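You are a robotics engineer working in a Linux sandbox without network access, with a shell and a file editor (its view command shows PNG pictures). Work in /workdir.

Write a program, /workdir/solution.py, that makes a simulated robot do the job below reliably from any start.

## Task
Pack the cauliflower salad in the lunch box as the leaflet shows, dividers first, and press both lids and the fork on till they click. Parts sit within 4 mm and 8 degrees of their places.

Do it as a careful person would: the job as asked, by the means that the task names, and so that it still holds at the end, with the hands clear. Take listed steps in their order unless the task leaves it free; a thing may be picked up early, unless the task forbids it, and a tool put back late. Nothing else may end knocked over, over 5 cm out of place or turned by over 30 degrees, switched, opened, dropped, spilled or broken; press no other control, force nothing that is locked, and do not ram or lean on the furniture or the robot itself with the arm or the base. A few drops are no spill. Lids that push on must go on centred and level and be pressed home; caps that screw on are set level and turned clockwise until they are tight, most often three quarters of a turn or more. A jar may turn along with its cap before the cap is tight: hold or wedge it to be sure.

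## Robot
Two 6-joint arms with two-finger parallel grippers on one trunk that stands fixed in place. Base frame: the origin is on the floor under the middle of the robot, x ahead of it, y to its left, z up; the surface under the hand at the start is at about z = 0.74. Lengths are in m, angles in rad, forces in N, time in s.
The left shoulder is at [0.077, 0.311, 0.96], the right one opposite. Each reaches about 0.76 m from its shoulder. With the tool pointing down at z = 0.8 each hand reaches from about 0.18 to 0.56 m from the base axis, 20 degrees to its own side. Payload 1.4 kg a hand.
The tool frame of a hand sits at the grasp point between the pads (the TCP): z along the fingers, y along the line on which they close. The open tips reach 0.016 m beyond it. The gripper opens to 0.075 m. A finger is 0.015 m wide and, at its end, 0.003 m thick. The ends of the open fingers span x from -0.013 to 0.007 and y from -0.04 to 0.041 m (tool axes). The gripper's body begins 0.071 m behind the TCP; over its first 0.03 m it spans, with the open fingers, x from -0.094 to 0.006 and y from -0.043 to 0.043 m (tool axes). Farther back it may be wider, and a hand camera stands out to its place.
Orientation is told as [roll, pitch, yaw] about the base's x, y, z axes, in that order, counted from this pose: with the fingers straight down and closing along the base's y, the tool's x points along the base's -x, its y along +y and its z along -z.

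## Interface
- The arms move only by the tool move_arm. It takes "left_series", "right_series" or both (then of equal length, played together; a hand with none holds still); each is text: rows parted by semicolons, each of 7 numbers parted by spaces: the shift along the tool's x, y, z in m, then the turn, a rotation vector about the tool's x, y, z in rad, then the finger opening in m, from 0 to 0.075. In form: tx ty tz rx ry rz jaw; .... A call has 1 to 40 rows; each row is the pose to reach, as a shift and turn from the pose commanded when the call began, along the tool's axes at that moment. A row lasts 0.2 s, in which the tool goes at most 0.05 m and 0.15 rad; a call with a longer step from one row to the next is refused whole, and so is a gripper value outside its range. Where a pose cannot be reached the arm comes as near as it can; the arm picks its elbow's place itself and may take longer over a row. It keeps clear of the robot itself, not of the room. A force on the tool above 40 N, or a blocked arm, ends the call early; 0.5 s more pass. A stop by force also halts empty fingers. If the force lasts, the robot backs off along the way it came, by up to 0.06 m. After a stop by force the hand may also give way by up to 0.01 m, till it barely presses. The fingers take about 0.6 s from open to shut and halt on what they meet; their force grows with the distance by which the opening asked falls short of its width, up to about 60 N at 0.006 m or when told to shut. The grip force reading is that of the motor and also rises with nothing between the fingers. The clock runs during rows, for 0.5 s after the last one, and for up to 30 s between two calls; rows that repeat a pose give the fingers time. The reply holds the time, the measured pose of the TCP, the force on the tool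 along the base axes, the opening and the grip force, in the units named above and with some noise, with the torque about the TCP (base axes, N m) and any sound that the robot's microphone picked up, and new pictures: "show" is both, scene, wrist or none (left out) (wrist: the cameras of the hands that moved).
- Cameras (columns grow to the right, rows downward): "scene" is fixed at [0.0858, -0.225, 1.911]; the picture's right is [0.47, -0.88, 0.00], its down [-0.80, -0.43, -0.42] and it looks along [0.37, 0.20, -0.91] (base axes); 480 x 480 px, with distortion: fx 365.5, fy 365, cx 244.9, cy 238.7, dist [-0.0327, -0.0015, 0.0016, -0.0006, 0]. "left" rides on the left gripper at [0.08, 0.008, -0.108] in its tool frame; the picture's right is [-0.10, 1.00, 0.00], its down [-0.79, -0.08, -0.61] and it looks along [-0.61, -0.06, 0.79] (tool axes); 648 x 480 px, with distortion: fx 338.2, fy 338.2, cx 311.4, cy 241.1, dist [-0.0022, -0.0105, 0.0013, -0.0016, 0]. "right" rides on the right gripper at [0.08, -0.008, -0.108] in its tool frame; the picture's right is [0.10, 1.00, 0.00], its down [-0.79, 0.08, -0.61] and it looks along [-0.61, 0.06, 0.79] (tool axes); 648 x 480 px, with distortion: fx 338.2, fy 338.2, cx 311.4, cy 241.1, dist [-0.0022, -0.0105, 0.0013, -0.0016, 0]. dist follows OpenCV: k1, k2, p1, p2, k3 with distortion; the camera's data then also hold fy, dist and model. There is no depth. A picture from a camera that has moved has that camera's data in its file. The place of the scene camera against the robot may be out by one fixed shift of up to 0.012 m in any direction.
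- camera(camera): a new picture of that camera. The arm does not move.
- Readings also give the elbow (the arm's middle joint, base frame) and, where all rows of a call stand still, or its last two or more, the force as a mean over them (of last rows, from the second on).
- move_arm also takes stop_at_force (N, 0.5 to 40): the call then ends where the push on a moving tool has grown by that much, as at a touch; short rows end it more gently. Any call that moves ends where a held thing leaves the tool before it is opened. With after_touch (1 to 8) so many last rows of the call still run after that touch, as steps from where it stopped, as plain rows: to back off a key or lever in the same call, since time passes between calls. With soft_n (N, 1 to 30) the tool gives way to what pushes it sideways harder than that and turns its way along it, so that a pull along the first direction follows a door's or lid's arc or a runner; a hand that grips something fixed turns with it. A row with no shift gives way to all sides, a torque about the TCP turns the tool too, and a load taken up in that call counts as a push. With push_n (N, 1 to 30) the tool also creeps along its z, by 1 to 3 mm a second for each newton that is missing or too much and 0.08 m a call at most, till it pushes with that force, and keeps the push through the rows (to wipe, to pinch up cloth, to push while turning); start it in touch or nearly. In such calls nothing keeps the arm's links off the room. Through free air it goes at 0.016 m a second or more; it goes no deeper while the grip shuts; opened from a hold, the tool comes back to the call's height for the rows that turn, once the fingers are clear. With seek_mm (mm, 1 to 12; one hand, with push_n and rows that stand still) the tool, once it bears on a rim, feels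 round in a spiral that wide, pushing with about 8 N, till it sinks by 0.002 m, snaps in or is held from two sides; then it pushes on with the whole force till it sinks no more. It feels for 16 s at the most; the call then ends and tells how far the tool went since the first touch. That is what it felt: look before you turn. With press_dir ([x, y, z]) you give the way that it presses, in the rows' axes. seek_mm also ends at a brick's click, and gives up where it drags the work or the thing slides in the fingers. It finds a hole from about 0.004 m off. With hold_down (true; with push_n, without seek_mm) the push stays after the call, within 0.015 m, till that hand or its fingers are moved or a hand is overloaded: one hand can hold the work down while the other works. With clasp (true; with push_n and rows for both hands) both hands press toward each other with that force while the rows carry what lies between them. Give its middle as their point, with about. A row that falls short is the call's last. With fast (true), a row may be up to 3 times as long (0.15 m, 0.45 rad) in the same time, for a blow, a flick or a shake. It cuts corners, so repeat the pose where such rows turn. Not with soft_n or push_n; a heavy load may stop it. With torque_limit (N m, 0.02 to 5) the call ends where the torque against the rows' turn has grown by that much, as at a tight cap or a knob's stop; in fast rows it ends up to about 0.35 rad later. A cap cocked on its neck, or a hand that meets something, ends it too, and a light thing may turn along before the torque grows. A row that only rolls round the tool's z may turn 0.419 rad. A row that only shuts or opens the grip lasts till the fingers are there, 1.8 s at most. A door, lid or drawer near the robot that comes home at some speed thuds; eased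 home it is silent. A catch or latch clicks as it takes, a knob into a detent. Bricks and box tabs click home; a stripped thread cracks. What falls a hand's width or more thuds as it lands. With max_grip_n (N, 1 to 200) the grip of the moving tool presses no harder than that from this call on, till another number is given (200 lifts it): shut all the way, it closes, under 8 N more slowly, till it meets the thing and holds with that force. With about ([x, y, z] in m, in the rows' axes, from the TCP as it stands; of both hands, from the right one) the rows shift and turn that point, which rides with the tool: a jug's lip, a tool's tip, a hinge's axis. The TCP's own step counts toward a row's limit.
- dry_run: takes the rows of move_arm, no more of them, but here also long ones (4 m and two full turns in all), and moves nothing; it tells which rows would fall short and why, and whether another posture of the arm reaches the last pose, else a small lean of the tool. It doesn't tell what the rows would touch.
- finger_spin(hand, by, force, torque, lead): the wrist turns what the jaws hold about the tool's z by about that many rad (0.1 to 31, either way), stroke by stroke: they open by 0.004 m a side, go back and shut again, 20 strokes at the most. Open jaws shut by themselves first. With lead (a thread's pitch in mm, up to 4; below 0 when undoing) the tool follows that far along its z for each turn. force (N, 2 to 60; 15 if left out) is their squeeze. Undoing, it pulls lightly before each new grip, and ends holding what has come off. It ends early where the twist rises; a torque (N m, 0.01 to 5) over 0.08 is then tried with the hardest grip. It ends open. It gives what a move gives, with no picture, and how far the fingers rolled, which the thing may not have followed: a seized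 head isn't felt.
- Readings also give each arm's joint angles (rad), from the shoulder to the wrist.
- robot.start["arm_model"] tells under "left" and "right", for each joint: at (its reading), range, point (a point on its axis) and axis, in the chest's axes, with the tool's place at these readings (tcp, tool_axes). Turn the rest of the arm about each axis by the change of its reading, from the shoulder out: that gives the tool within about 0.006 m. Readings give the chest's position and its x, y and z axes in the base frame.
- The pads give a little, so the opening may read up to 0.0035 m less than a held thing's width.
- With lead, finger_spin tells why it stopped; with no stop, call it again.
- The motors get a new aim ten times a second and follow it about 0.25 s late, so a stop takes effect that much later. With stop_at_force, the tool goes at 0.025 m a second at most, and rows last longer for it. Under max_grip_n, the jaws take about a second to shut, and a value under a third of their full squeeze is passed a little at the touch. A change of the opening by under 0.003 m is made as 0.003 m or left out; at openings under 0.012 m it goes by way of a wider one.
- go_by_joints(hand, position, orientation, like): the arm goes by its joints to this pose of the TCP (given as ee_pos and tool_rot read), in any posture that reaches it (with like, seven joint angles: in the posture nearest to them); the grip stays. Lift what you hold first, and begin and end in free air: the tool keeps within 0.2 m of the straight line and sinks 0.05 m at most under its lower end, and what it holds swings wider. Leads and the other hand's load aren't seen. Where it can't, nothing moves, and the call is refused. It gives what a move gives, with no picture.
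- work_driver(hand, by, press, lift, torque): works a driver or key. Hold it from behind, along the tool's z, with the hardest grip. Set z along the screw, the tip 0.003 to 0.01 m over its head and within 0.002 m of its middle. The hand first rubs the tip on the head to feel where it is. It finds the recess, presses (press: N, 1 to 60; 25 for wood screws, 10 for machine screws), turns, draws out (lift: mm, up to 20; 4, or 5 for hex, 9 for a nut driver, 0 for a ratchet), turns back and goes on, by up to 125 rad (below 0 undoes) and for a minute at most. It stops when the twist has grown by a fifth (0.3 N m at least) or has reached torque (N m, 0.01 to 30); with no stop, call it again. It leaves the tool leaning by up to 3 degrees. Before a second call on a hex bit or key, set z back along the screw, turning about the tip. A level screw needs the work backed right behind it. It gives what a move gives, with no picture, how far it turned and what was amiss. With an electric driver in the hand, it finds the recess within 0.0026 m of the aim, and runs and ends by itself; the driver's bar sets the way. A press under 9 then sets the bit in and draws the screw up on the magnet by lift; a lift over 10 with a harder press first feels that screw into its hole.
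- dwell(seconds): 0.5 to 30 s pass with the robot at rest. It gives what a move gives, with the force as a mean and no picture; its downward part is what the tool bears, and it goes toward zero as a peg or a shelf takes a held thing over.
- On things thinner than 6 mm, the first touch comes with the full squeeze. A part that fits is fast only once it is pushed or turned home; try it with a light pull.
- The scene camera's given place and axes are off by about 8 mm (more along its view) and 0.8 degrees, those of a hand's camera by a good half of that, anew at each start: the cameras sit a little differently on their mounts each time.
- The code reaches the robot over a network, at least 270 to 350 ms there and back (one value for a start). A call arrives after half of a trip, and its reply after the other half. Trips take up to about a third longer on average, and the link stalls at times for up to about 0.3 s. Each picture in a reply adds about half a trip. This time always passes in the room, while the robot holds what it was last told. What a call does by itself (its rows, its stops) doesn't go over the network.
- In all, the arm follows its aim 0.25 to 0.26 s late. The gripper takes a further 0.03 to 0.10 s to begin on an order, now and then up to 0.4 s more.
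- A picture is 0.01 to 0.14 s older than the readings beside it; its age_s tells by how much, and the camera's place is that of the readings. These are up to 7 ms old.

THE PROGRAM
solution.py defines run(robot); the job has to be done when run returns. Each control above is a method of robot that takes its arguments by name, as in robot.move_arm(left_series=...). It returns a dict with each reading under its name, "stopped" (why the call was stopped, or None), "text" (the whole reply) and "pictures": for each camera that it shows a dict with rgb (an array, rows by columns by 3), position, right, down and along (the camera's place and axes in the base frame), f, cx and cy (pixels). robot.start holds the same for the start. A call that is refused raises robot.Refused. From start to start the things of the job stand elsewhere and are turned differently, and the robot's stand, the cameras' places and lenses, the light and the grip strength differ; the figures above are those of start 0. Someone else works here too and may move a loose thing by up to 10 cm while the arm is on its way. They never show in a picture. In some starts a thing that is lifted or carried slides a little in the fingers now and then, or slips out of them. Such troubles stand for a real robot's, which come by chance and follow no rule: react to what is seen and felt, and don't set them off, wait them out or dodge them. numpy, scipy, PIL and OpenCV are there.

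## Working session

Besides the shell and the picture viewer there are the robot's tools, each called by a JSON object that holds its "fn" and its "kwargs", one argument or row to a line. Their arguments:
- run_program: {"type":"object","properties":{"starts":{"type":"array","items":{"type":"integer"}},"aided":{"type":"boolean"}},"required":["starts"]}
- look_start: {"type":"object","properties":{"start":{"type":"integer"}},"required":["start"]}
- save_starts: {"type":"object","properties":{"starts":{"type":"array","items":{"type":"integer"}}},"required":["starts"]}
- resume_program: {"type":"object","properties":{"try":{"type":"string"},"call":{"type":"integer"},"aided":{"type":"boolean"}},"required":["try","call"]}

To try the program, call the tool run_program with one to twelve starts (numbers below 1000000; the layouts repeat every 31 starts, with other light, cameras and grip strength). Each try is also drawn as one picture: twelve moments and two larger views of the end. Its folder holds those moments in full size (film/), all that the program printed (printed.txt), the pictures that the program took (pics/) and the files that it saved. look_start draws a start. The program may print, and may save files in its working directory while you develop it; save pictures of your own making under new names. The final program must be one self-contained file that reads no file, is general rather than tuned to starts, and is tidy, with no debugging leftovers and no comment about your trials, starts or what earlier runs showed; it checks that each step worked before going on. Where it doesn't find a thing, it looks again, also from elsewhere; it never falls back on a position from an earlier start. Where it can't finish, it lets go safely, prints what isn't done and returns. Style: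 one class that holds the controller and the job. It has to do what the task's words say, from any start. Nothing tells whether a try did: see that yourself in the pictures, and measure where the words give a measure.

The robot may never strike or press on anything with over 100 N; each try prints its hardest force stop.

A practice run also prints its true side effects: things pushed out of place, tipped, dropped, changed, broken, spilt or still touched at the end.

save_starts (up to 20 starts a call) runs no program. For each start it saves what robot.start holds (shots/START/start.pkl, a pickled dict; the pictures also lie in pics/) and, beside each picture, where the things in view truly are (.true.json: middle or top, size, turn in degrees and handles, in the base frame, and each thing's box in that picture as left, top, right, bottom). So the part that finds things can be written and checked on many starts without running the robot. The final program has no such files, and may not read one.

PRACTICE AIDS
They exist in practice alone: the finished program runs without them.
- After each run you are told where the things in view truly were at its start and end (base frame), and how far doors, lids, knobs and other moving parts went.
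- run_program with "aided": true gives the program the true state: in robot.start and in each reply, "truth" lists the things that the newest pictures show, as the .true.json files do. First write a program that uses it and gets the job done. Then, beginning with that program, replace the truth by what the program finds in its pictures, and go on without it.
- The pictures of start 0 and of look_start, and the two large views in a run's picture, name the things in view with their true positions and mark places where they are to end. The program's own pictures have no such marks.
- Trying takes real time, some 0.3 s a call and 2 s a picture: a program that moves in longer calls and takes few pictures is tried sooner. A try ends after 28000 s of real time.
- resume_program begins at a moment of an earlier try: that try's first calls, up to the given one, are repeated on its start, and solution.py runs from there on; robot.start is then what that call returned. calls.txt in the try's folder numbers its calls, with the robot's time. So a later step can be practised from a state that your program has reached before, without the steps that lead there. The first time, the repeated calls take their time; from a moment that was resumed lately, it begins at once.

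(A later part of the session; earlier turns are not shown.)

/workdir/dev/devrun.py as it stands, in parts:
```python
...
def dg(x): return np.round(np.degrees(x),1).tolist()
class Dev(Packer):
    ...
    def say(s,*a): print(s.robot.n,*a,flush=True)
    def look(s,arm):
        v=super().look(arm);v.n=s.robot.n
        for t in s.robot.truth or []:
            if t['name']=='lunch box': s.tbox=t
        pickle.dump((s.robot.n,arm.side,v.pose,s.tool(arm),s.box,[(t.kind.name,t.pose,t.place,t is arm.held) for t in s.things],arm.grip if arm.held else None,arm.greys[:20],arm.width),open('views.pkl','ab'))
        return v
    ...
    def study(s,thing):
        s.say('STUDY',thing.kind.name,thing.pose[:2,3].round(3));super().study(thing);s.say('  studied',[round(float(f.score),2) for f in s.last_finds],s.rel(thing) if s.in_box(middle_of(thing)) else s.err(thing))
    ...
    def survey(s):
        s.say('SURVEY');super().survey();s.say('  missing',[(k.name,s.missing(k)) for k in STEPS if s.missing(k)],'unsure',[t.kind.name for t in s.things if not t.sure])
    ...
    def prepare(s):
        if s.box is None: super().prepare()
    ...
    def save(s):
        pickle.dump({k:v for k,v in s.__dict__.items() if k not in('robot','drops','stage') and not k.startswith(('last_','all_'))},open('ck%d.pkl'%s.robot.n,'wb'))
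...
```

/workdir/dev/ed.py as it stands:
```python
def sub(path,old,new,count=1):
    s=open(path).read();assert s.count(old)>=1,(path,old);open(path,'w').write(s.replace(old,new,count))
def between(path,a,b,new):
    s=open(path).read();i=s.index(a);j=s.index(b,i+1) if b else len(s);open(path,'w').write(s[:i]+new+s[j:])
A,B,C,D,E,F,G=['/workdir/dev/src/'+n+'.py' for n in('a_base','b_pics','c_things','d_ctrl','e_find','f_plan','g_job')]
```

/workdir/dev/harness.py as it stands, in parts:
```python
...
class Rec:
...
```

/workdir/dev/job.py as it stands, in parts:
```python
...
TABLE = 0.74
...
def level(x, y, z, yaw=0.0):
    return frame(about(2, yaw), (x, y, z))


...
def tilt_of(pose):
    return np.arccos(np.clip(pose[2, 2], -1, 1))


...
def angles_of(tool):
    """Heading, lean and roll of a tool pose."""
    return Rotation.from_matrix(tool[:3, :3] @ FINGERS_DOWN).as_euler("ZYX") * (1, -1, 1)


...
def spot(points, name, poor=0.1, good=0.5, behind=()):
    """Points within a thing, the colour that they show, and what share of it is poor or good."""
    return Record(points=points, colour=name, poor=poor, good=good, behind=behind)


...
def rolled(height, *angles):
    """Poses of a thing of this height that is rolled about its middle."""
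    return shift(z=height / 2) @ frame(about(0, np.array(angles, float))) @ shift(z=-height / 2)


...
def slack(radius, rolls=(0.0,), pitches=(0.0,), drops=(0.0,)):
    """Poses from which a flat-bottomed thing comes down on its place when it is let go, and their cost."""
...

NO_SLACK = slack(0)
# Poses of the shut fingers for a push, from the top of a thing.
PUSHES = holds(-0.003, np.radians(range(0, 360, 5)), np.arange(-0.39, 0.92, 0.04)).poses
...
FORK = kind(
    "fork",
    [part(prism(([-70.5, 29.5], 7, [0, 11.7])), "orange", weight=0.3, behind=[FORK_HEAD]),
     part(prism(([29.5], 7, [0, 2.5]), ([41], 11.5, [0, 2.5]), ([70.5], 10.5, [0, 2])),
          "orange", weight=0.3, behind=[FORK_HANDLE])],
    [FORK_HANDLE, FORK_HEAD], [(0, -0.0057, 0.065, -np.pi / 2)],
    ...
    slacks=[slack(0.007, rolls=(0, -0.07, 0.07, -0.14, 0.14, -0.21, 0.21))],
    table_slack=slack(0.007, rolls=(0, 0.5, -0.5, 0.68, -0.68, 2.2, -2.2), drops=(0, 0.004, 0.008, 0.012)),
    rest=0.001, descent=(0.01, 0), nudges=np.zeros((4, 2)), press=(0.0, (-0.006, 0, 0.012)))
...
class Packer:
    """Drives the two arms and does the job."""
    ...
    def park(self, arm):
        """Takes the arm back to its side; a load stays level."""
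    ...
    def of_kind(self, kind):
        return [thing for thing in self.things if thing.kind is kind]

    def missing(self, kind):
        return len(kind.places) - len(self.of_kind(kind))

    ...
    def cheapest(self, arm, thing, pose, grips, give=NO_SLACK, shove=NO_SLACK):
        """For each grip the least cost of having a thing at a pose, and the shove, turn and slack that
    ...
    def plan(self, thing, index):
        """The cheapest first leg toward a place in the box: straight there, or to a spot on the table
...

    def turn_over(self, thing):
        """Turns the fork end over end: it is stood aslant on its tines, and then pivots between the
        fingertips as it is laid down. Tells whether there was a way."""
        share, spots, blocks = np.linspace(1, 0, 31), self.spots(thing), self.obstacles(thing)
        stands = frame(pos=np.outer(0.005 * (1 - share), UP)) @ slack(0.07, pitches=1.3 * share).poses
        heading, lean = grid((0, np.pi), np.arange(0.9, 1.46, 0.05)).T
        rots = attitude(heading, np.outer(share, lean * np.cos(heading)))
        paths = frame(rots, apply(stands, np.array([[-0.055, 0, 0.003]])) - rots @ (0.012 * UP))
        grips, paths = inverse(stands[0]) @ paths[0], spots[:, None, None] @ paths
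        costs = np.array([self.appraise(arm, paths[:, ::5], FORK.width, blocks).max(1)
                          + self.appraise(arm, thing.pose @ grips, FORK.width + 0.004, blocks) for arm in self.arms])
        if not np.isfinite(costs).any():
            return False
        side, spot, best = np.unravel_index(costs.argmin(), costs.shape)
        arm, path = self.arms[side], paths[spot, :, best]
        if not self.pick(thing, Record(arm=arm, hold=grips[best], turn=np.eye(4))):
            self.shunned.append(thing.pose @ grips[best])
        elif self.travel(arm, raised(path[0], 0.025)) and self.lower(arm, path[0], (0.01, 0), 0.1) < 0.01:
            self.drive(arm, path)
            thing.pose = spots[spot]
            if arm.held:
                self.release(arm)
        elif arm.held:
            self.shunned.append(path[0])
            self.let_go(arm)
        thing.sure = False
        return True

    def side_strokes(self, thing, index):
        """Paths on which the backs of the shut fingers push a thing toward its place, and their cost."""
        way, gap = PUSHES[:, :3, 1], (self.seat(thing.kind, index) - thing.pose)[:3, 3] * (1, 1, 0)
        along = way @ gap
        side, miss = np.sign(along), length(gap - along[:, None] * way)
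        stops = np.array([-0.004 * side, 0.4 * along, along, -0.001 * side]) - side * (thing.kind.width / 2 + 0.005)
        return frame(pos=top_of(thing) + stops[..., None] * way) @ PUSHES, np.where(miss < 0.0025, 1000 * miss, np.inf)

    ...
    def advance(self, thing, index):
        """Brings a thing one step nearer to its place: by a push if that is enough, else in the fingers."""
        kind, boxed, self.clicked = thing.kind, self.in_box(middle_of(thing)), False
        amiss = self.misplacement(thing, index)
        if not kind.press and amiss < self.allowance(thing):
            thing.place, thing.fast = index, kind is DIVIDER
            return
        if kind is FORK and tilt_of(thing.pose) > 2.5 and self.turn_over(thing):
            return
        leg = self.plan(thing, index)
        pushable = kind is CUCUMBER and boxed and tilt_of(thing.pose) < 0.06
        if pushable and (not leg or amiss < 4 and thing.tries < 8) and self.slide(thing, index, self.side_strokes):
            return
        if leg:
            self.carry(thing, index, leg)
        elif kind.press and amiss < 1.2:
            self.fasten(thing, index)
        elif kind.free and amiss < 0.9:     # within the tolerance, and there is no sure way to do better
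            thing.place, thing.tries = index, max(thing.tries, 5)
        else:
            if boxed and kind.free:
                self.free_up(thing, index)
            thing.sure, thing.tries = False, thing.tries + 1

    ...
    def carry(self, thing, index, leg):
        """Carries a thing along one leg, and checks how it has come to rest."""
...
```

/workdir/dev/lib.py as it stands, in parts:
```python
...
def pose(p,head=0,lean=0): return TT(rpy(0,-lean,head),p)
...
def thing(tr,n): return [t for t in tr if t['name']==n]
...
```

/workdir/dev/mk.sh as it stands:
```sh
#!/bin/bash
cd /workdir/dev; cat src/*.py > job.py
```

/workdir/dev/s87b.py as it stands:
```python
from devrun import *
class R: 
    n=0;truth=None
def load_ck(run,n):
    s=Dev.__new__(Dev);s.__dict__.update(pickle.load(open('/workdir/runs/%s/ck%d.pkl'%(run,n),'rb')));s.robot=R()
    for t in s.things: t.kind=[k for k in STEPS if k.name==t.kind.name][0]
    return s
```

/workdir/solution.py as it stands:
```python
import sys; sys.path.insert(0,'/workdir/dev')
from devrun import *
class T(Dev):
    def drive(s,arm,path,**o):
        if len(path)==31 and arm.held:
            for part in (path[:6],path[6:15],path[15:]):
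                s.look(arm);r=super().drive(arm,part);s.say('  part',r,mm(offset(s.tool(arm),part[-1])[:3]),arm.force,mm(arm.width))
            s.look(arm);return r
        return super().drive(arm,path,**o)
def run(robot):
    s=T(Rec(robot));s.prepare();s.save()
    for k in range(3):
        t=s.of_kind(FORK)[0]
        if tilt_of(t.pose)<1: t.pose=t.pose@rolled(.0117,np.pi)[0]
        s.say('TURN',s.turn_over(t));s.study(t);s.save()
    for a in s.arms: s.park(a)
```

```bash
cd /workdir/dev && cat devrun.py
```

```text
"""Development runner: logs against the truth and keeps checkpoints."""
from job import *
from harness import *
import glob
NAMES={'floret':'raw floret','corn cup':'sweet corn cup','fork':'picnic fork'}
def mm(x): return np.round(np.asarray(x,float)*1e3,1).tolist()
def dg(x): return np.round(np.degrees(x),1).tolist()
class Dev(Packer):
    quiet=True
    def say(s,*a): print(s.robot.n,*a,flush=True)
    def look(s,arm):
        v=super().look(arm);v.n=s.robot.n
        for t in s.robot.truth or []:
            if t['name']=='lunch box': s.tbox=t
        pickle.dump((s.robot.n,arm.side,v.pose,s.tool(arm),s.box,[(t.kind.name,t.pose,t.place,t is arm.held) for t in s.things],arm.grip if arm.held else None,arm.greys[:20],arm.width),open('views.pkl','ab'))
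        return v
    def true(s,thing):
        T=[t for t in s.robot.truth or [] if t['name']==NAMES.get(thing.kind.name,thing.kind.name)]
        return min(T,key=lambda t:length(t['centre']-middle_of(thing))) if T else None
    def err(s,thing):
        t=s.true(thing)
        return 'e%s t%d/%d'%(mm(middle_of(thing)-t['centre']),np.degrees(tilt_of(thing.pose)),t['tilt']) if t else ''
    def rel(s,thing):
        """estimated and true offset from the nearest place, in the box frame"""
        t=s.true(thing);P=min(thing.kind.places,key=lambda P:length((s.box@P)[:3,3]-thing.pose[:3,3]));m=P[:3,3]+UP*thing.kind.height/2
        e=apply(inverse(s.box),middle_of(thing)[None])[0]-m;o='est%s t%d'%(mm(e),np.degrees(tilt_of(thing.pose)))
        if t and hasattr(s,'tbox'): o+=' TRUE%s t%d'%(mm(about(2,-yaw_of(s.box))@(np.array(t['centre'])-s.tbox['centre']+(0,0,.025))-m),t['tilt'])
        return o
    def confirm(s,thing,views,*a):
        before=thing.pose;r=super().confirm(thing,views,*a);f=s.last_confirm
        s.say('  confirm',thing.kind.name[:8],len(views),'sc%.2f seen%.2f'%(f.score,f.seen),'d',mm(f.pose[:3,3]-before[:3,3]),s.rel(thing) if s.in_box(middle_of(thing)) else s.err(thing));return r
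    def follow_box(s,view):
        if s.covered(): s.say('  covered');return False
        b=s.box;r=super().follow_box(view);f=s.last_box
        if not s.quiet or not r: s.say('  box sh%.2f seen%.2f'%(f.share,f.seen),'d',mm(f.pose[:3,3]-b[:3,3]),dg(yaw_of(f.pose)-yaw_of(b)),'z',mm(f.pose[2,3]-TABLE),'e',mm(f.pose[:2,3]-s.tbox['centre'][:2]) if hasattr(s,'tbox') else '')
        return r
    def check_grip(s,arm,view):
        g=inverse(arm.grip);r=super().check_grip(arm,view);f=s.last_grip;d=offset(inverse(s.tool(arm))@f.pose,g)
        s.say('  grip sc%.2f seen%.2f'%(f.score,f.seen),'w',mm(arm.width),'d',mm(d[:3]),dg(d[3:]),s.err(arm.held));return r
    def lower(s,arm,goal,heights,lever):
        r=super().lower(arm,goal,heights,lever);d=offset(s.tool(arm),goal)
        s.say('  down',mm(d[:3]),dg(d[3:]),'att',np.round(np.degrees(angles_of(goal))).tolist(),'F',arm.force.round(0).tolist());return r
    def line_up(s,arm,goal,entry,lever):
        r=super().line_up(arm,goal,entry,lever)
        if not r: s.say('  HELD UP',mm(offset(s.tool(arm),goal)[:3]),'F',arm.force.round(0).tolist())
        return r
    def release(s,arm):
        t=arm.held
        if s.in_box(middle_of(t)): s.say('  let go',s.rel(t).split(' TRUE')[0],'F',arm.force.round(0).tolist())
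        super().release(arm)
    def pick(s,thing,leg):
        s.say('PICK',thing.kind.name,thing.pose[:2,3].round(3),leg.arm.side,*(('cost%.1f'%leg.cost,'direct' if leg.spot is None else leg.spot[:2,3].round(2)) if hasattr(leg,'cost') else ('TURN',)))
        r=super().pick(thing,leg)
        if not r: s.say('  PICK FAILED w',mm(leg.arm.width))
        return r
    def put(s,*a):
        r=super().put(*a)
        if not r: s.say('  PUT FAILED')
        return r
    def press(s,thing):
        s.say('PRESS',thing.kind.name);s.last_force=None;super().press(thing);s.say('  pressed',s.last_force,s.clicked)
    def slide(s,thing,index,strokes):
        s.say('SLIDE',strokes.__name__,s.rel(thing));r=super().slide(thing,index,strokes)
        s.say('  slid to',s.rel(thing).split(' TRUE')[0]) if r else s.say('  NO SLIDE')
        return r
    def study(s,thing):
        s.say('STUDY',thing.kind.name,thing.pose[:2,3].round(3));super().study(thing);s.say('  studied',[round(float(f.score),2) for f in s.last_finds],s.rel(thing) if s.in_box(middle_of(thing)) else s.err(thing))
    def inspect(s,things):
        s.say('INSPECT',len(things));return super().inspect(things)
    def survey(s):
        s.say('SURVEY');super().survey();s.say('  missing',[(k.name,s.missing(k)) for k in STEPS if s.missing(k)],'unsure',[t.kind.name for t in s.things if not t.sure])
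    def admit(s,finds,least):
        n=len(s.things);super().admit(finds,least)
        if n>3 and finds: s.say('  admit',[(f.kind.name[:6],round(float(f.score),2)) for f in finds if f.score>.15],[(t.kind.name,s.err(t)) for t in s.things[n:]])
    def plan(s,thing,place):
        r=super().plan(thing,place)
        if r is None: s.say('NO PLAN',thing.kind.name,thing.pose[:3,3].round(3),dg(tilt_of(thing.pose)))
        return r
    def prepare(s):
        if s.box is None: super().prepare()
    def next_move(s,kind):
        s.save();return super().next_move(kind)
    def pack(s,kind):
        s.save();super().pack(kind);s.say('DONE',kind.name)
    def save(s):
        pickle.dump({k:v for k,v in s.__dict__.items() if k not in('robot','drops','stage') and not k.startswith(('last_','all_'))},open('ck%d.pkl'%s.robot.n,'wb'))
    @classmethod
    def resume(cls,robot,run,n):
        s=cls.__new__(cls);s.__dict__.update(pickle.load(open('/workdir/runs/%s/ck%d.pkl'%(run,n),'rb')));s.robot=Rec(robot);s.robot.n=n
        for t in s.things: t.kind=[k for k in STEPS if k.name==t.kind.name][0]
        s.shunned=getattr(s,'shunned',[]);s.clicked=False;s.refuted=[([k for k in STEPS if k.name==a.name][0],b) for a,b in getattr(s,'refuted',[])]
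        for a in s.arms: a.slipped=False
        for t in s.things: t.doubted=getattr(t,'doubted',False)
        if run.startswith('013'):
            s.room=ROBOT_BODY+carried(s.board,[BOARD,LEAFLET,WALL])+s.room[5:]
            for t in s.of_kind(DIVIDER): t.pose,t.fast=s.seat(DIVIDER,t.place),True
        return s
class Drop(Dev):
    """Practice only: opens the fingers at chosen moments. drops: {kind name: [stage or None for each carry]}"""
    drops={};stage=None
    def fumble(s,arm):
        s.say('*** DROP',arm.held.kind.name,s.stage,arm.held.pose[:3,3].round(3));s.stage=None
        Packer.play(s,arm,[arm.aim]*3,min(OPEN,arm.width+.012));Packer.play(s,arm,[arm.aim]*6,0.0)
    def pick(s,thing,leg):
        r=super().pick(thing,leg);todo=s.drops.get(thing.kind.name)
        s.stage=todo.pop(0) if r and todo else None
        if s.stage=='rise': s.fumble(leg.arm);return False
        return r
    def drive(s,arm,path,**o):
        if arm.held and isinstance(s.stage,float):
            super().drive(arm,path[:int(len(path)*s.stage)+1]);s.fumble(arm);return 'lost'
        return super().drive(arm,path,**o)
    def line_up(s,arm,goal,entry,lever):
        if arm.held and s.stage=='hover': s.fumble(arm)
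        if arm.held and s.stage=='half': s.creep(arm,raised(goal,.035),lever);s.fumble(arm)
        return super().line_up(arm,goal,entry,lever)
def whole(robot,p=None):
    p=p or Dev(Rec(robot));t=time.time();c=time.process_time()
    p.work();p.say('END',int(time.time()-t),int(time.process_time()-c))
def only(*kinds):
    class Part(Dev):
        def review(s): pass
        def pack(s,kind):
            if any(kind is k for k in kinds): super().pack(kind)
    return Part
class Bias(Dev):
    """Practice only: sets the first cucumbers down off their places."""
    bias=None;active=False
    def seat(s,kind,index):
        p=super().seat(kind,index)
        if kind is CUCUMBER and s.active and s.bias and index in s.bias: p=p@shift(*s.bias[index])
        return p
    def put(s,arm,spot,index):
        k=arm.held.kind;s.active=k is CUCUMBER and spot is None
        r=super().put(arm,spot,index)
        if s.active and r and s.bias and index in s.bias: s.say('*** BIAS',index,s.bias.pop(index))
        s.active=False
        return r
```

```bash
cd /workdir/dev && ls ../runs | grep 047; for r in $(ls ../runs | grep 047); do echo == $r; grep -A40 "PICK fork" ../runs/$r/printed.txt | cut -c1-170 | head -70; done; cat harness.py | head -80
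```

```text
047_start129
047_start131
== 047_start129
73 PICK fork [ 0.308 -0.16 ] left TURN
76   confirm fork 1 sc0.72 seen0.96 d [-1.0, -0.9, -1.8] e[-0.8, -0.5, -2.0] t177/0
83   down [-1.4, 1.9, -1.0] [-0.0, 1.6, -0.6] att [-99.0, 40.0, 0.0] F [-1.0, 2.0, 4.0]
89   down [-2.1, -0.6, -1.0] [0.0, 1.2, 0.1] att [90.0, -63.0, -0.0] F [-5.0, -3.0, 3.0]
91   part None [-1.5, -5.3, 7.8] [ 3.94  0.88 -1.1 ] 13.0
93   part None [-1.1, -12.0, 25.0] [5.58 3.95 5.  ] 13.5
95   part None [-2.1, -2.2, -0.8] [0.05 1.24 3.36] 13.2
98 TURN True
98 STUDY fork [0.46 0.26]
104   admit [('fork', 0.73), ('fork', 0.44), ('fork', 0.43), ('fork', 0.39), ('fork', 0.35)] [('fork', '')]
104   studied [0.0, 0.1, 0.1, 0.12, 0.13, 0.11, 0.12, 0.0, 0.0, 0.0, 0.0, 0.01] 
104 PICK fork [0.459 0.243] left TURN
106   confirm fork 1 sc0.88 seen0.79 d [-1.8, -0.5, 0.9] e[0.5, 1.6, -0.2] t179/180
113   down [-0.7, 0.4, -0.8] [-0.3, -0.6, 0.6] att [90.0, -22.0, 0.0] F [0.0, -0.0, 2.0]
120   down [-0.2, 0.6, -2.1] [0.2, 0.2, -0.3] att [0.0, 83.0, 0.0] F [-4.0, 1.0, 5.0]
122   part None [4.7, -0.4, 10.3] [ 0.42  0.96 -4.51] 13.5
124   part None [35.2, -4.3, 34.5] [-1.82  1.68  5.1 ] 13.5
   ! 126 move_arm ['heard: thud, thud, thud']
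126   part None [-1.6, 0.0, -1.3] [-6.97  1.65  0.99] 13.2
129 TURN True
129 STUDY fork [0.48 0.16]
135   admit [('fork', 0.54), ('fork', 0.39)] [('fork', '')]
135   studied [0.24, 0.06, 0.39, 0.27, 0.28, 0.26, 0.22, 0.17, 0.13, 0.13, 0.05, 0.07] 
135 TURN False
135 STUDY fork [0.4   0.158]
141   admit [('fork', 0.66), ('fork', 0.42), ('fork', 0.33), ('fork', 0.33), ('fork', 0.31)] []
141   studied [0.0, 0.11, 0.31, 0.26, 0.2, 0.19, 0.17, 0.05, 0.0, 0.05, 0.0, 0.02] 
== 047_start131
71 PICK fork [0.399 0.085] left TURN
75   confirm fork 1 sc0.94 seen0.84 d [-0.5, 0.7, -0.3] 
81   down [-0.2, -0.3, 0.7] [0.5, 0.0, -0.2] att [-124.0, -22.0, -1.0] F [0.0, -0.0, 2.0]
89   down [-1.0, 0.3, -2.4] [0.3, 0.8, -0.2] att [-90.0, 83.0, 0.0] F [0.0, -0.0, 3.0]
91   part None [2.7, -5.2, 11.2] [-0.89 -2.23 -2.78] 13.4
93   part None [8.8, -30.8, 38.3] [-5.64  0.88  8.51] 13.4
95   part None [26.1, -91.3, 56.5] [-5.05 -5.25 17.98] 13.7
   ! 97 move_arm ['stopped in row 2 (left hand): the force on the tool passed its limit at 62 N (the readings are from after the stop); the commanded pose is now the meas
100 TURN True
100 STUDY fork [0.376 0.   ]
106   admit [('fork', 0.92), ('fork', 0.34), ('fork', 0.3), ('fork', 0.27)] [('fork', '')]
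106   studied [0.09, 0.03, 0.1, 0.1, 0.08, 0.12, 0.1, 0.0, 0.01, 0.0, 0.02, 0.0] 
106 PICK fork [ 0.4  -0.07] right TURN
109   confirm fork 1 sc0.67 seen0.96 d [-0.5, 0.3, -1.0] 
115   down [-0.5, 0.5, 0.7] [1.0, 0.9, 0.6] att [80.0, 30.0, 0.0] F [0.0, -0.0, 3.0]
122   down [-0.1, 0.9, 2.2] [0.1, -0.1, 0.1] att [-90.0, -74.0, 0.0] F [-3.0, 1.0, 3.0]
124   part None [0.5, 3.8, 8.8] [-0.25  2.09 -1.97] 13.0
126   part None [1.0, 9.2, 20.2] [ 5.3  -2.89  1.78] 13.2
128   part None [-0.7, -0.6, 3.7] [-7.12 -1.66  2.5 ] 13.2
131 TURN True
131 STUDY fork [ 0.516 -0.16 ]
137   admit [('fork', 0.8), ('fork', 0.48), ('fork', 0.45), ('fork', 0.48), ('fork', 0.17), ('fork', 0.5)] [('fork', '')]
137   studied [0.23, 0.5, 0.46, 0.47, 0.43, 0.44, 0.44, 0.19, 0.19, 0.22, 0.17, 0.19] 
137 PICK fork [ 0.515 -0.143] right TURN
139   confirm fork 1 sc0.91 seen0.81 d [-0.2, -0.3, 1.2] 
147   down [-1.2, 0.0, -1.0] [-0.1, 0.4, 0.2] att [-87.0, -22.0, 6.0] F [-1.0, 1.0, 2.0]
154   down [-0.5, -0.2, -1.5] [-0.1, 0.1, -0.4] att [90.0, 83.0, -0.0] F [-1.0, 1.0, 4.0]
156   part None [3.5, 5.8, 12.6] [-1.29  1.86 -3.08] 13.4
158   part None [8.7, 31.6, 37.0] [-4.81 -1.04  8.02] 13.4
   ! 160 move_arm ['stopped in row 18 (right hand): the force on the tool passed its limit at 86 N (the readings are from after the stop); the commanded pose is now the m
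162   part stopped in row 18 (right hand): the force on the tool passed its limit at 86 N (the readings are from after the stop); the commanded pose is now the measured o
163 TURN True
163 STUDY fork [0.376 0.   ]
170   admit [('fork', 0.78), ('fork', 0.36), ('fork', 0.32), ('fork', 0.25)] [('fork', '')]
170   studied [0.09, 0.01, 0.1, 0.07, 0.08, 0.07, 0.07, 0.0, 0.0, 0.0, 0.0, 0.0] 
"""Development only: records every call, and keeps checkpoints for resume_program."""
import pickle,sys,os,time,traceback,cv2,numpy as np
np.set_printoptions(precision=4,suppress=True,linewidth=170)
class Rec:
    def __init__(s,robot):
        s.r=robot;s.Refused=robot.Refused;s.start=robot.start;s.n=0;s.f=open('log.pkl','wb');s.truth=robot.start.get('truth');s.put('start',{},robot.start);s.last=robot.start
    def put(s,name,kw,r):
        r=dict(r);r['pictures']={k:{**p,'rgb':cv2.imencode('.png',p['rgb'],[cv2.IMWRITE_PNG_COMPRESSION,1])[1]} for k,p in (r.get('pictures') or {}).items()}
        pickle.dump((name,kw,r),s.f);s.f.flush()
    def __getattr__(s,name):
        def call(**kw):
            r=getattr(s.r,name)(**kw);s.n+=1;s.put(name,kw,r);s.last=r
            if r.get('truth'): s.truth=r['truth']
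            notes=[l for l in r['text'].split('\n') if l and not l.startswith(('left_','right_','chest','time','stops so','left joints allow','right joints allow'))]
            if notes and name!='camera': print('   !',s.n,name,notes)
            return r
        return call
def load(path):
    out=[]
    with open(path+'/log.pkl','rb') as f:
        while True:
            try: out.append(pickle.load(f))
            except EOFError: return out
def decode(r):
    r=dict(r);r['pictures']={k:{**p,'rgb':cv2.imdecode(p['rgb'],1)} for k,p in r['pictures'].items()};return r
class Replay:
    def __init__(s,path,at=0): s.L=load(path);s.start=decode(s.L[0][2]);s.n=at;s.Refused=KeyError;s.truth=None
    def __getattr__(s,name):
        def call(**kw):
            s.n+=1;assert s.L[s.n][0]==name,(s.n,name,s.L[s.n][0]);r=decode(s.L[s.n][2]);s.truth=r.get('truth') or s.truth;s.last=r;return r
        return call
def sheet(ims,cols,path='/workdir/dev/a.png',flip=True):
    ims=[np.clip(i[::-1,::-1] if flip else i,0,255).astype(np.uint8) for i in ims];ims+=[ims[0]*0]*(-len(ims)%cols)
    cv2.imwrite(path,np.vstack([np.hstack(ims[r:r+cols]) for r in range(0,len(ims),cols)])[...,::-1])
```

```bash
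cd /workdir/dev && cp -r src src_bak17 && cat > e_.py <<'EOF'
from ed import *
s=open(F).read()
a=s.index("    def turn_over(self, thing):");b=s.index("    def side_strokes(")
open(F,'w').write(s[:a]+s[b:])
sub(G,"""        if kind is FORK and tilt_of(thing.pose) > 2.5 and self.turn_over(thing):
            return
""","")
sub(C,"table_slack=slack(0.007, rolls=(0, 0.5, -0.5, 0.68, -0.68, 2.2, -2.2), drops=(0, 0.004, 0.008, 0.012)),",
 "table_slack=slack((0.07, 0.007, 0), (0, 0.5, -0.5, 0.68, -0.68), (0, 1.3), (0, 0.004, 0.008, 0.012)),")
EOF
python e_.py && ./mk.sh && cat > s134.py <<'EOF'
from s87b import *
for run in ('046_start109','046_start129','046_start126','046_start131'):
    ns=sorted(int(f.split('ck')[-1][:-4]) for f in glob.glob('/workdir/runs/%s/ck*.pkl'%run))
    s=load_ck(run,ns[-1]);s.shunned=[];t=s.of_kind(FORK)[0];print(run,s.box[:2,3])
    for dx,dy,yaw in ((-.135,0,-90),(-.135,0,90),(-.14,.15,-60),(-.13,.2,0),(-.1,.2,180),(-.135,-.1,-100),(0,.2,-90),(-.1,-.22,-130)):
        t.pose=level(s.box[0,3]+dx,s.box[1,3]+dy,TABLE,np.radians(yaw))@rolled(.0117,np.pi)[0]
        t0=time.time();leg=Packer.plan(s,t,0)
        o='-'
        if leg:
            c,(v,)=s.cheapest(leg.arm,t,leg.spot,leg.hold[None],FORK.table_slack)
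            o='%s %.1f take %s stand %s at %s tilt %d'%(leg.arm.side[0],leg.cost,np.round(dg(angles_of(t.pose@leg.turn@leg.hold))).tolist(),np.round(dg(angles_of(leg.spot@v@leg.hold))).tolist(),leg.spot[:2,3].round(2),np.degrees(tilt_of(v)))
        print('  ',dx,dy,yaw,o,'%.1fs'%(time.time()-t0))
EOF
OMP_NUM_THREADS=1 python s134.py
```

```text
046_start109 [ 0.5845 -0.0299]
   -0.135 0 -90 l 21.7 take [-90.0, 30.0, -0.0] stand [90.0, -76.0, 0.0] at [0.43 0.18] tilt 74 2.2s
   -0.135 0 90 r 20.8 take [-90.0, -22.0, 0.0] stand [90.0, 83.0, 0.0] at [0.43 0.24] tilt 74 2.2s
   -0.14 0.15 -60 l 21.7 take [-60.0, 30.0, -0.0] stand [90.0, -76.0, 0.0] at [0.43 0.18] tilt 74 2.3s
   -0.13 0.2 0 l 21.7 take [0.0, 30.0, -0.0] stand [90.0, -76.0, 0.0] at [0.43 0.18] tilt 74 2.3s
   -0.1 0.2 180 - 2.4s
   -0.135 -0.1 -100 - 2.3s
   0 0.2 -90 - 0.8s
   -0.1 -0.22 -130 - 2.2s
046_start129 [ 0.4484 -0.1104]
   -0.135 0 -90 r 20.0 take [90.0, -22.0, 0.0] stand [-0.0, 83.0, 0.0] at [0.34 0.08] tilt 74 2.7s
   -0.135 0 90 r 19.6 take [-90.0, -22.0, 0.0] stand [-0.0, 83.0, 0.0] at [0.34 0.08] tilt 74 2.8s
   -0.14 0.15 -60 l 20.4 take [-60.0, 22.0, -0.0] stand [22.0, -79.0, -41.0] at [0.28 0.06] tilt 76 2.8s
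   -0.13 0.2 0 - 2.6s
   -0.1 0.2 180 - 2.7s
   -0.135 -0.1 -100 l 20.4 take [-100.0, 22.0, 0.0] stand [22.0, -79.0, -41.0] at [0.28 0.06] tilt 76 2.8s
   0 0.2 -90 - 0.8s
   -0.1 -0.22 -130 - 2.7s
046_start126 [0.5054 0.0245]
   -0.135 0 -90 l 20.2 take [90.0, -22.0, 0.0] stand [-90.0, 83.0, 0.0] at [0.33 0.12] tilt 74 2.7s
   -0.135 0 90 r 21.1 take [90.0, 37.0, -0.0] stand [-46.0, -65.0, 18.0] at [0.33 0.06] tilt 76 2.7s
   -0.14 0.15 -60 l 20.3 take [-60.0, 30.0, -0.0] stand [90.0, -76.0, 0.0] at [0.33 0.18] tilt 74 2.7s
   -0.13 0.2 0 - 2.6s
   -0.1 0.2 180 - 2.6s
   -0.135 -0.1 -100 l 20.5 take [-100.0, 22.0, 0.0] stand [90.0, -83.0, 0.0] at [0.33 0.18] tilt 74 2.6s
   0 0.2 -90 - 0.8s
   -0.1 -0.22 -130 - 2.5s
046_start131 [0.5591 0.0742]
   -0.135 0 -90 l 20.0 take [90.0, -22.0, 0.0] stand [-90.0, 83.0, 0.0] at [0.38 0.06] tilt 74 2.7s
   -0.135 0 90 r 21.4 take [90.0, 37.0, -0.0] stand [-32.0, -63.0, 22.0] at [0.38 0.12] tilt 77 2.6s
   -0.14 0.15 -60 l 20.2 take [120.0, -22.0, 0.0] stand [-90.0, 83.0, 0.0] at [0.38 0.06] tilt 74 2.5s
   -0.13 0.2 0 l 20.7 take [0.0, 30.0, -0.0] stand [90.0, -76.0, 0.0] at [0.44 0.2 ] tilt 74 2.5s
   -0.1 0.2 180 - 2.5s
   -0.135 -0.1 -100 l 21.1 take [-100.0, 22.0, 0.0] stand [90.0, -83.0, 0.0] at [0.38 0.18] tilt 74 2.5s
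   0 0.2 -90 - 0.8s
   -0.1 -0.22 -130 - 2.4s
```

```bash
cd /workdir/dev && cat > e_.py <<'EOF'
from ed import *
sub(C,"(0, 0.5, -0.5, 0.68, -0.68), (0, 1.3)","(0, 0.5, -0.5, 0.68, -0.68, np.pi), (0, 1.3)")
EOF
python e_.py && ./mk.sh && OMP_NUM_THREADS=1 python s134.py && cat > sol_turn.py <<'EOF'
import sys; sys.path.insert(0,'/workdir/dev')
from devrun import *
class T(Dev):
    def release(s,arm):
        s.look(arm);s.say('  tilt at release',dg(tilt_of(arm.held.pose)));super().release(arm)
def run(robot):
    s=T(Rec(robot));s.prepare();s.save()
    for k in range(4):
        t=s.of_kind(FORK)[0]
        if tilt_of(t.pose)<1: t.pose=t.pose@rolled(.0117,np.pi)[0];s.say('PRETEND')
        leg=s.plan(t,0)
        if leg: s.carry(t,0,leg)
        for _ in range(3):
            if s.missing(FORK): s.survey()
            t=s.of_kind(FORK)[0]
            if not t.sure: s.study(t)
        s.say('NOW',s.of_kind(FORK)[0].pose[:3,3].round(3),dg(tilt_of(s.of_kind(FORK)[0].pose)));s.save()
    for a in s.arms: s.park(a)
EOF
cp sol_turn.py ../solution.py
```

```text
046_start109 [ 0.5845 -0.0299]
   -0.135 0 -90 l 21.7 take [-90.0, 30.0, -0.0] stand [90.0, -76.0, 0.0] at [0.43 0.18] tilt 74 2.7s
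   -0.135 0 90 r 20.8 take [-90.0, -22.0, 0.0] stand [90.0, 83.0, 0.0] at [0.43 0.24] tilt 74 2.6s
   -0.14 0.15 -60 l 21.7 take [-60.0, 30.0, -0.0] stand [90.0, -76.0, 0.0] at [0.43 0.18] tilt 74 2.6s
   -0.13 0.2 0 l 21.7 take [0.0, 30.0, -0.0] stand [90.0, -76.0, 0.0] at [0.43 0.18] tilt 74 2.6s
   -0.1 0.2 180 - 2.5s
   -0.135 -0.1 -100 r 29.4 take [80.0, -0.0, 0.0] stand [90.0, 74.0, 0.0] at [0.43 0.06] tilt 105 2.5s
   0 0.2 -90 - 0.8s
   -0.1 -0.22 -130 - 2.3s
046_start129 [ 0.4484 -0.1104]
   -0.135 0 -90 r 20.0 take [90.0, -22.0, 0.0] stand [-0.0, 83.0, 0.0] at [0.34 0.08] tilt 74 2.8s
   -0.135 0 90 r 19.6 take [-90.0, -22.0, 0.0] stand [-0.0, 83.0, 0.0] at [0.34 0.08] tilt 74 2.7s
   -0.14 0.15 -60 l 20.4 take [-60.0, 22.0, -0.0] stand [22.0, -79.0, -41.0] at [0.28 0.06] tilt 76 2.8s
   -0.13 0.2 0 l 30.6 take [-0.0, -7.0, -0.0] stand [90.0, -82.0, -0.0] at [0.28 0.12] tilt 105 2.6s
   -0.1 0.2 180 l 25.8 take [-0.0, -0.0, 0.0] stand [-0.0, -0.0, 0.0] at [0.34 0.06] tilt 180 2.7s
   -0.135 -0.1 -100 l 20.4 take [-100.0, 22.0, 0.0] stand [22.0, -79.0, -41.0] at [0.28 0.06] tilt 76 2.7s
   0 0.2 -90 - 0.7s
   -0.1 -0.22 -130 r 27.2 take [50.0, -0.0, 0.0] stand [90.0, -0.0, 0.0] at [0.28 0.  ] tilt 180 2.7s
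046_start126 [0.5054 0.0245]
   -0.135 0 -90 l 20.2 take [90.0, -22.0, 0.0] stand [-90.0, 83.0, 0.0] at [0.33 0.12] tilt 74 2.6s
   -0.135 0 90 r 21.1 take [90.0, 37.0, -0.0] stand [-46.0, -65.0, 18.0] at [0.33 0.06] tilt 76 2.6s
   -0.14 0.15 -60 l 20.3 take [-60.0, 30.0, -0.0] stand [90.0, -76.0, 0.0] at [0.33 0.18] tilt 74 2.6s
   -0.13 0.2 0 l 26.0 take [0.0, -0.0, -0.0] stand [-90.0, -0.0, -0.0] at [0.33 0.12] tilt 180 2.6s
   -0.1 0.2 180 l 26.0 take [-0.0, -0.0, 0.0] stand [-90.0, -0.0, 0.0] at [0.33 0.12] tilt 180 2.5s
   -0.135 -0.1 -100 l 20.5 take [-100.0, 22.0, 0.0] stand [90.0, -83.0, 0.0] at [0.33 0.18] tilt 74 2.6s
   0 0.2 -90 - 0.7s
   -0.1 -0.22 -130 r 28.4 take [50.0, -0.0, 0.0] stand [90.0, -0.0, 0.0] at [0.33 0.  ] tilt 180 2.5s
046_start131 [0.5591 0.0742]
   -0.135 0 -90 l 20.0 take [90.0, -22.0, 0.0] stand [-90.0, 83.0, 0.0] at [0.38 0.06] tilt 74 2.4s
   -0.135 0 90 r 21.4 take [90.0, 37.0, -0.0] stand [-32.0, -63.0, 22.0] at [0.38 0.12] tilt 77 2.4s
   -0.14 0.15 -60 l 20.2 take [120.0, -22.0, 0.0] stand [-90.0, 83.0, 0.0] at [0.38 0.06] tilt 74 2.4s
   -0.13 0.2 0 l 20.7 take [0.0, 30.0, -0.0] stand [90.0, -76.0, 0.0] at [0.44 0.2 ] tilt 74 2.4s
   -0.1 0.2 180 l 26.9 take [-0.0, -0.0, 0.0] stand [-90.0, -0.0, 0.0] at [0.38 0.18] tilt 180 2.4s
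   -0.135 -0.1 -100 l 21.1 take [-100.0, 22.0, 0.0] stand [90.0, -83.0, 0.0] at [0.38 0.18] tilt 74 2.4s
   0 0.2 -90 - 0.7s
   -0.1 -0.22 -130 r 29.1 take [50.0, -0.0, 0.0] stand [90.0, -0.0, 0.0] at [0.38 0.  ] tilt 180 2.3s
```

```bash
cd /workdir/dev && cat > e_.py <<'EOF'
from ed import *
sub(C,"    table_slack=slack((0.07, 0.007, 0), (0, 0.5, -0.5, 0.68, -0.68, np.pi), (0, 1.3), (0, 0.004, 0.008, 0.012)),\n",
"""    table_slack=either(slack(0.007, rolls=(0, 0.5, -0.5, 0.68, -0.68, np.pi), drops=(0, 0.004, 0.008, 0.012)),
                       slack((0.07, 0.007, 0), rolls=(0, 0.5, -0.5), pitches=(1.3,), drops=(0, 0.004))),
""")
sub(C,"NO_SLACK = slack(0)\n",'''def either(first, second):
    return Record(poses=np.vstack([first.poses, second.poses]), cost=np.r_[first.cost, second.cost])


NO_SLACK = slack(0)
''')
EOF
python e_.py && ./mk.sh && OMP_NUM_THREADS=1 python s134.py | cut -c1-120
```

```text
046_start109 [ 0.5845 -0.0299]
   -0.135 0 -90 l 21.7 take [-90.0, 30.0, -0.0] stand [90.0, -76.0, 0.0] at [0.43 0.18] tilt 74 2.0s
   -0.135 0 90 r 20.8 take [-90.0, -22.0, 0.0] stand [90.0, 83.0, 0.0] at [0.43 0.24] tilt 74 1.8s
   -0.14 0.15 -60 l 21.7 take [-60.0, 30.0, -0.0] stand [90.0, -76.0, 0.0] at [0.43 0.18] tilt 74 1.6s
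   -0.13 0.2 0 l 21.7 take [0.0, 30.0, -0.0] stand [90.0, -76.0, 0.0] at [0.43 0.18] tilt 74 1.6s
   -0.1 0.2 180 - 1.7s
   -0.135 -0.1 -100 r 30.0 take [80.0, -0.0, 0.0] stand [90.0, -0.0, 0.0] at [ 0.43 -0.12] tilt 180 1.9s
   0 0.2 -90 - 0.7s
   -0.1 -0.22 -130 - 1.8s
046_start129 [ 0.4484 -0.1104]
   -0.135 0 -90 r 20.0 take [90.0, -22.0, 0.0] stand [-0.0, 83.0, 0.0] at [0.34 0.08] tilt 74 2.3s
   -0.135 0 90 r 19.6 take [-90.0, -22.0, 0.0] stand [-0.0, 83.0, 0.0] at [0.34 0.08] tilt 74 2.2s
   -0.14 0.15 -60 l 20.4 take [-60.0, 22.0, -0.0] stand [22.0, -79.0, -41.0] at [0.28 0.06] tilt 76 2.2s
   -0.13 0.2 0 - 2.2s
   -0.1 0.2 180 l 25.8 take [-0.0, -0.0, 0.0] stand [-0.0, -0.0, 0.0] at [0.34 0.06] tilt 180 2.2s
   -0.135 -0.1 -100 l 20.4 take [-100.0, 22.0, 0.0] stand [22.0, -79.0, -41.0] at [0.28 0.06] tilt 76 2.2s
   0 0.2 -90 - 0.7s
   -0.1 -0.22 -130 r 27.2 take [50.0, -0.0, 0.0] stand [90.0, -0.0, 0.0] at [0.28 0.  ] tilt 180 2.1s
046_start126 [0.5054 0.0245]
   -0.135 0 -90 l 20.2 take [90.0, -22.0, 0.0] stand [-90.0, 83.0, 0.0] at [0.33 0.12] tilt 74 2.1s
   -0.135 0 90 r 21.1 take [90.0, 37.0, -0.0] stand [-46.0, -65.0, 18.0] at [0.33 0.06] tilt 76 2.1s
   -0.14 0.15 -60 l 20.3 take [-60.0, 30.0, -0.0] stand [90.0, -76.0, 0.0] at [0.33 0.18] tilt 74 2.0s
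   -0.13 0.2 0 l 26.0 take [0.0, -0.0, -0.0] stand [-90.0, -0.0, -0.0] at [0.33 0.12] tilt 180 2.1s
   -0.1 0.2 180 l 26.0 take [-0.0, -0.0, 0.0] stand [-90.0, -0.0, 0.0] at [0.33 0.12] tilt 180 2.1s
   -0.135 -0.1 -100 l 20.5 take [-100.0, 22.0, 0.0] stand [90.0, -83.0, 0.0] at [0.33 0.18] tilt 74 2.1s
   0 0.2 -90 - 0.7s
   -0.1 -0.22 -130 r 28.4 take [50.0, -0.0, 0.0] stand [90.0, -0.0, 0.0] at [0.33 0.  ] tilt 180 2.1s
046_start131 [0.5591 0.0742]
   -0.135 0 -90 l 20.0 take [90.0, -22.0, 0.0] stand [-90.0, 83.0, 0.0] at [0.38 0.06] tilt 74 2.0s
   -0.135 0 90 r 21.4 take [90.0, 37.0, -0.0] stand [-46.0, -65.0, 18.0] at [0.38 0.06] tilt 76 1.9s
   -0.14 0.15 -60 l 20.2 take [120.0, -22.0, 0.0] stand [-90.0, 83.0, 0.0] at [0.38 0.06] tilt 74 2.0s
   -0.13 0.2 0 l 20.7 take [0.0, 30.0, -0.0] stand [90.0, -76.0, 0.0] at [0.44 0.2 ] tilt 74 2.0s
   -0.1 0.2 180 l 26.9 take [-0.0, -0.0, 0.0] stand [-90.0, -0.0, 0.0] at [0.38 0.18] tilt 180 1.9s
   -0.135 -0.1 -100 l 21.1 take [-100.0, 22.0, 0.0] stand [90.0, -83.0, 0.0] at [0.38 0.18] tilt 74 2.0s
   0 0.2 -90 - 0.7s
   -0.1 -0.22 -130 r 29.1 take [50.0, -0.0, 0.0] stand [90.0, -0.0, 0.0] at [0.38 0.  ] tilt 180 1.9s
```

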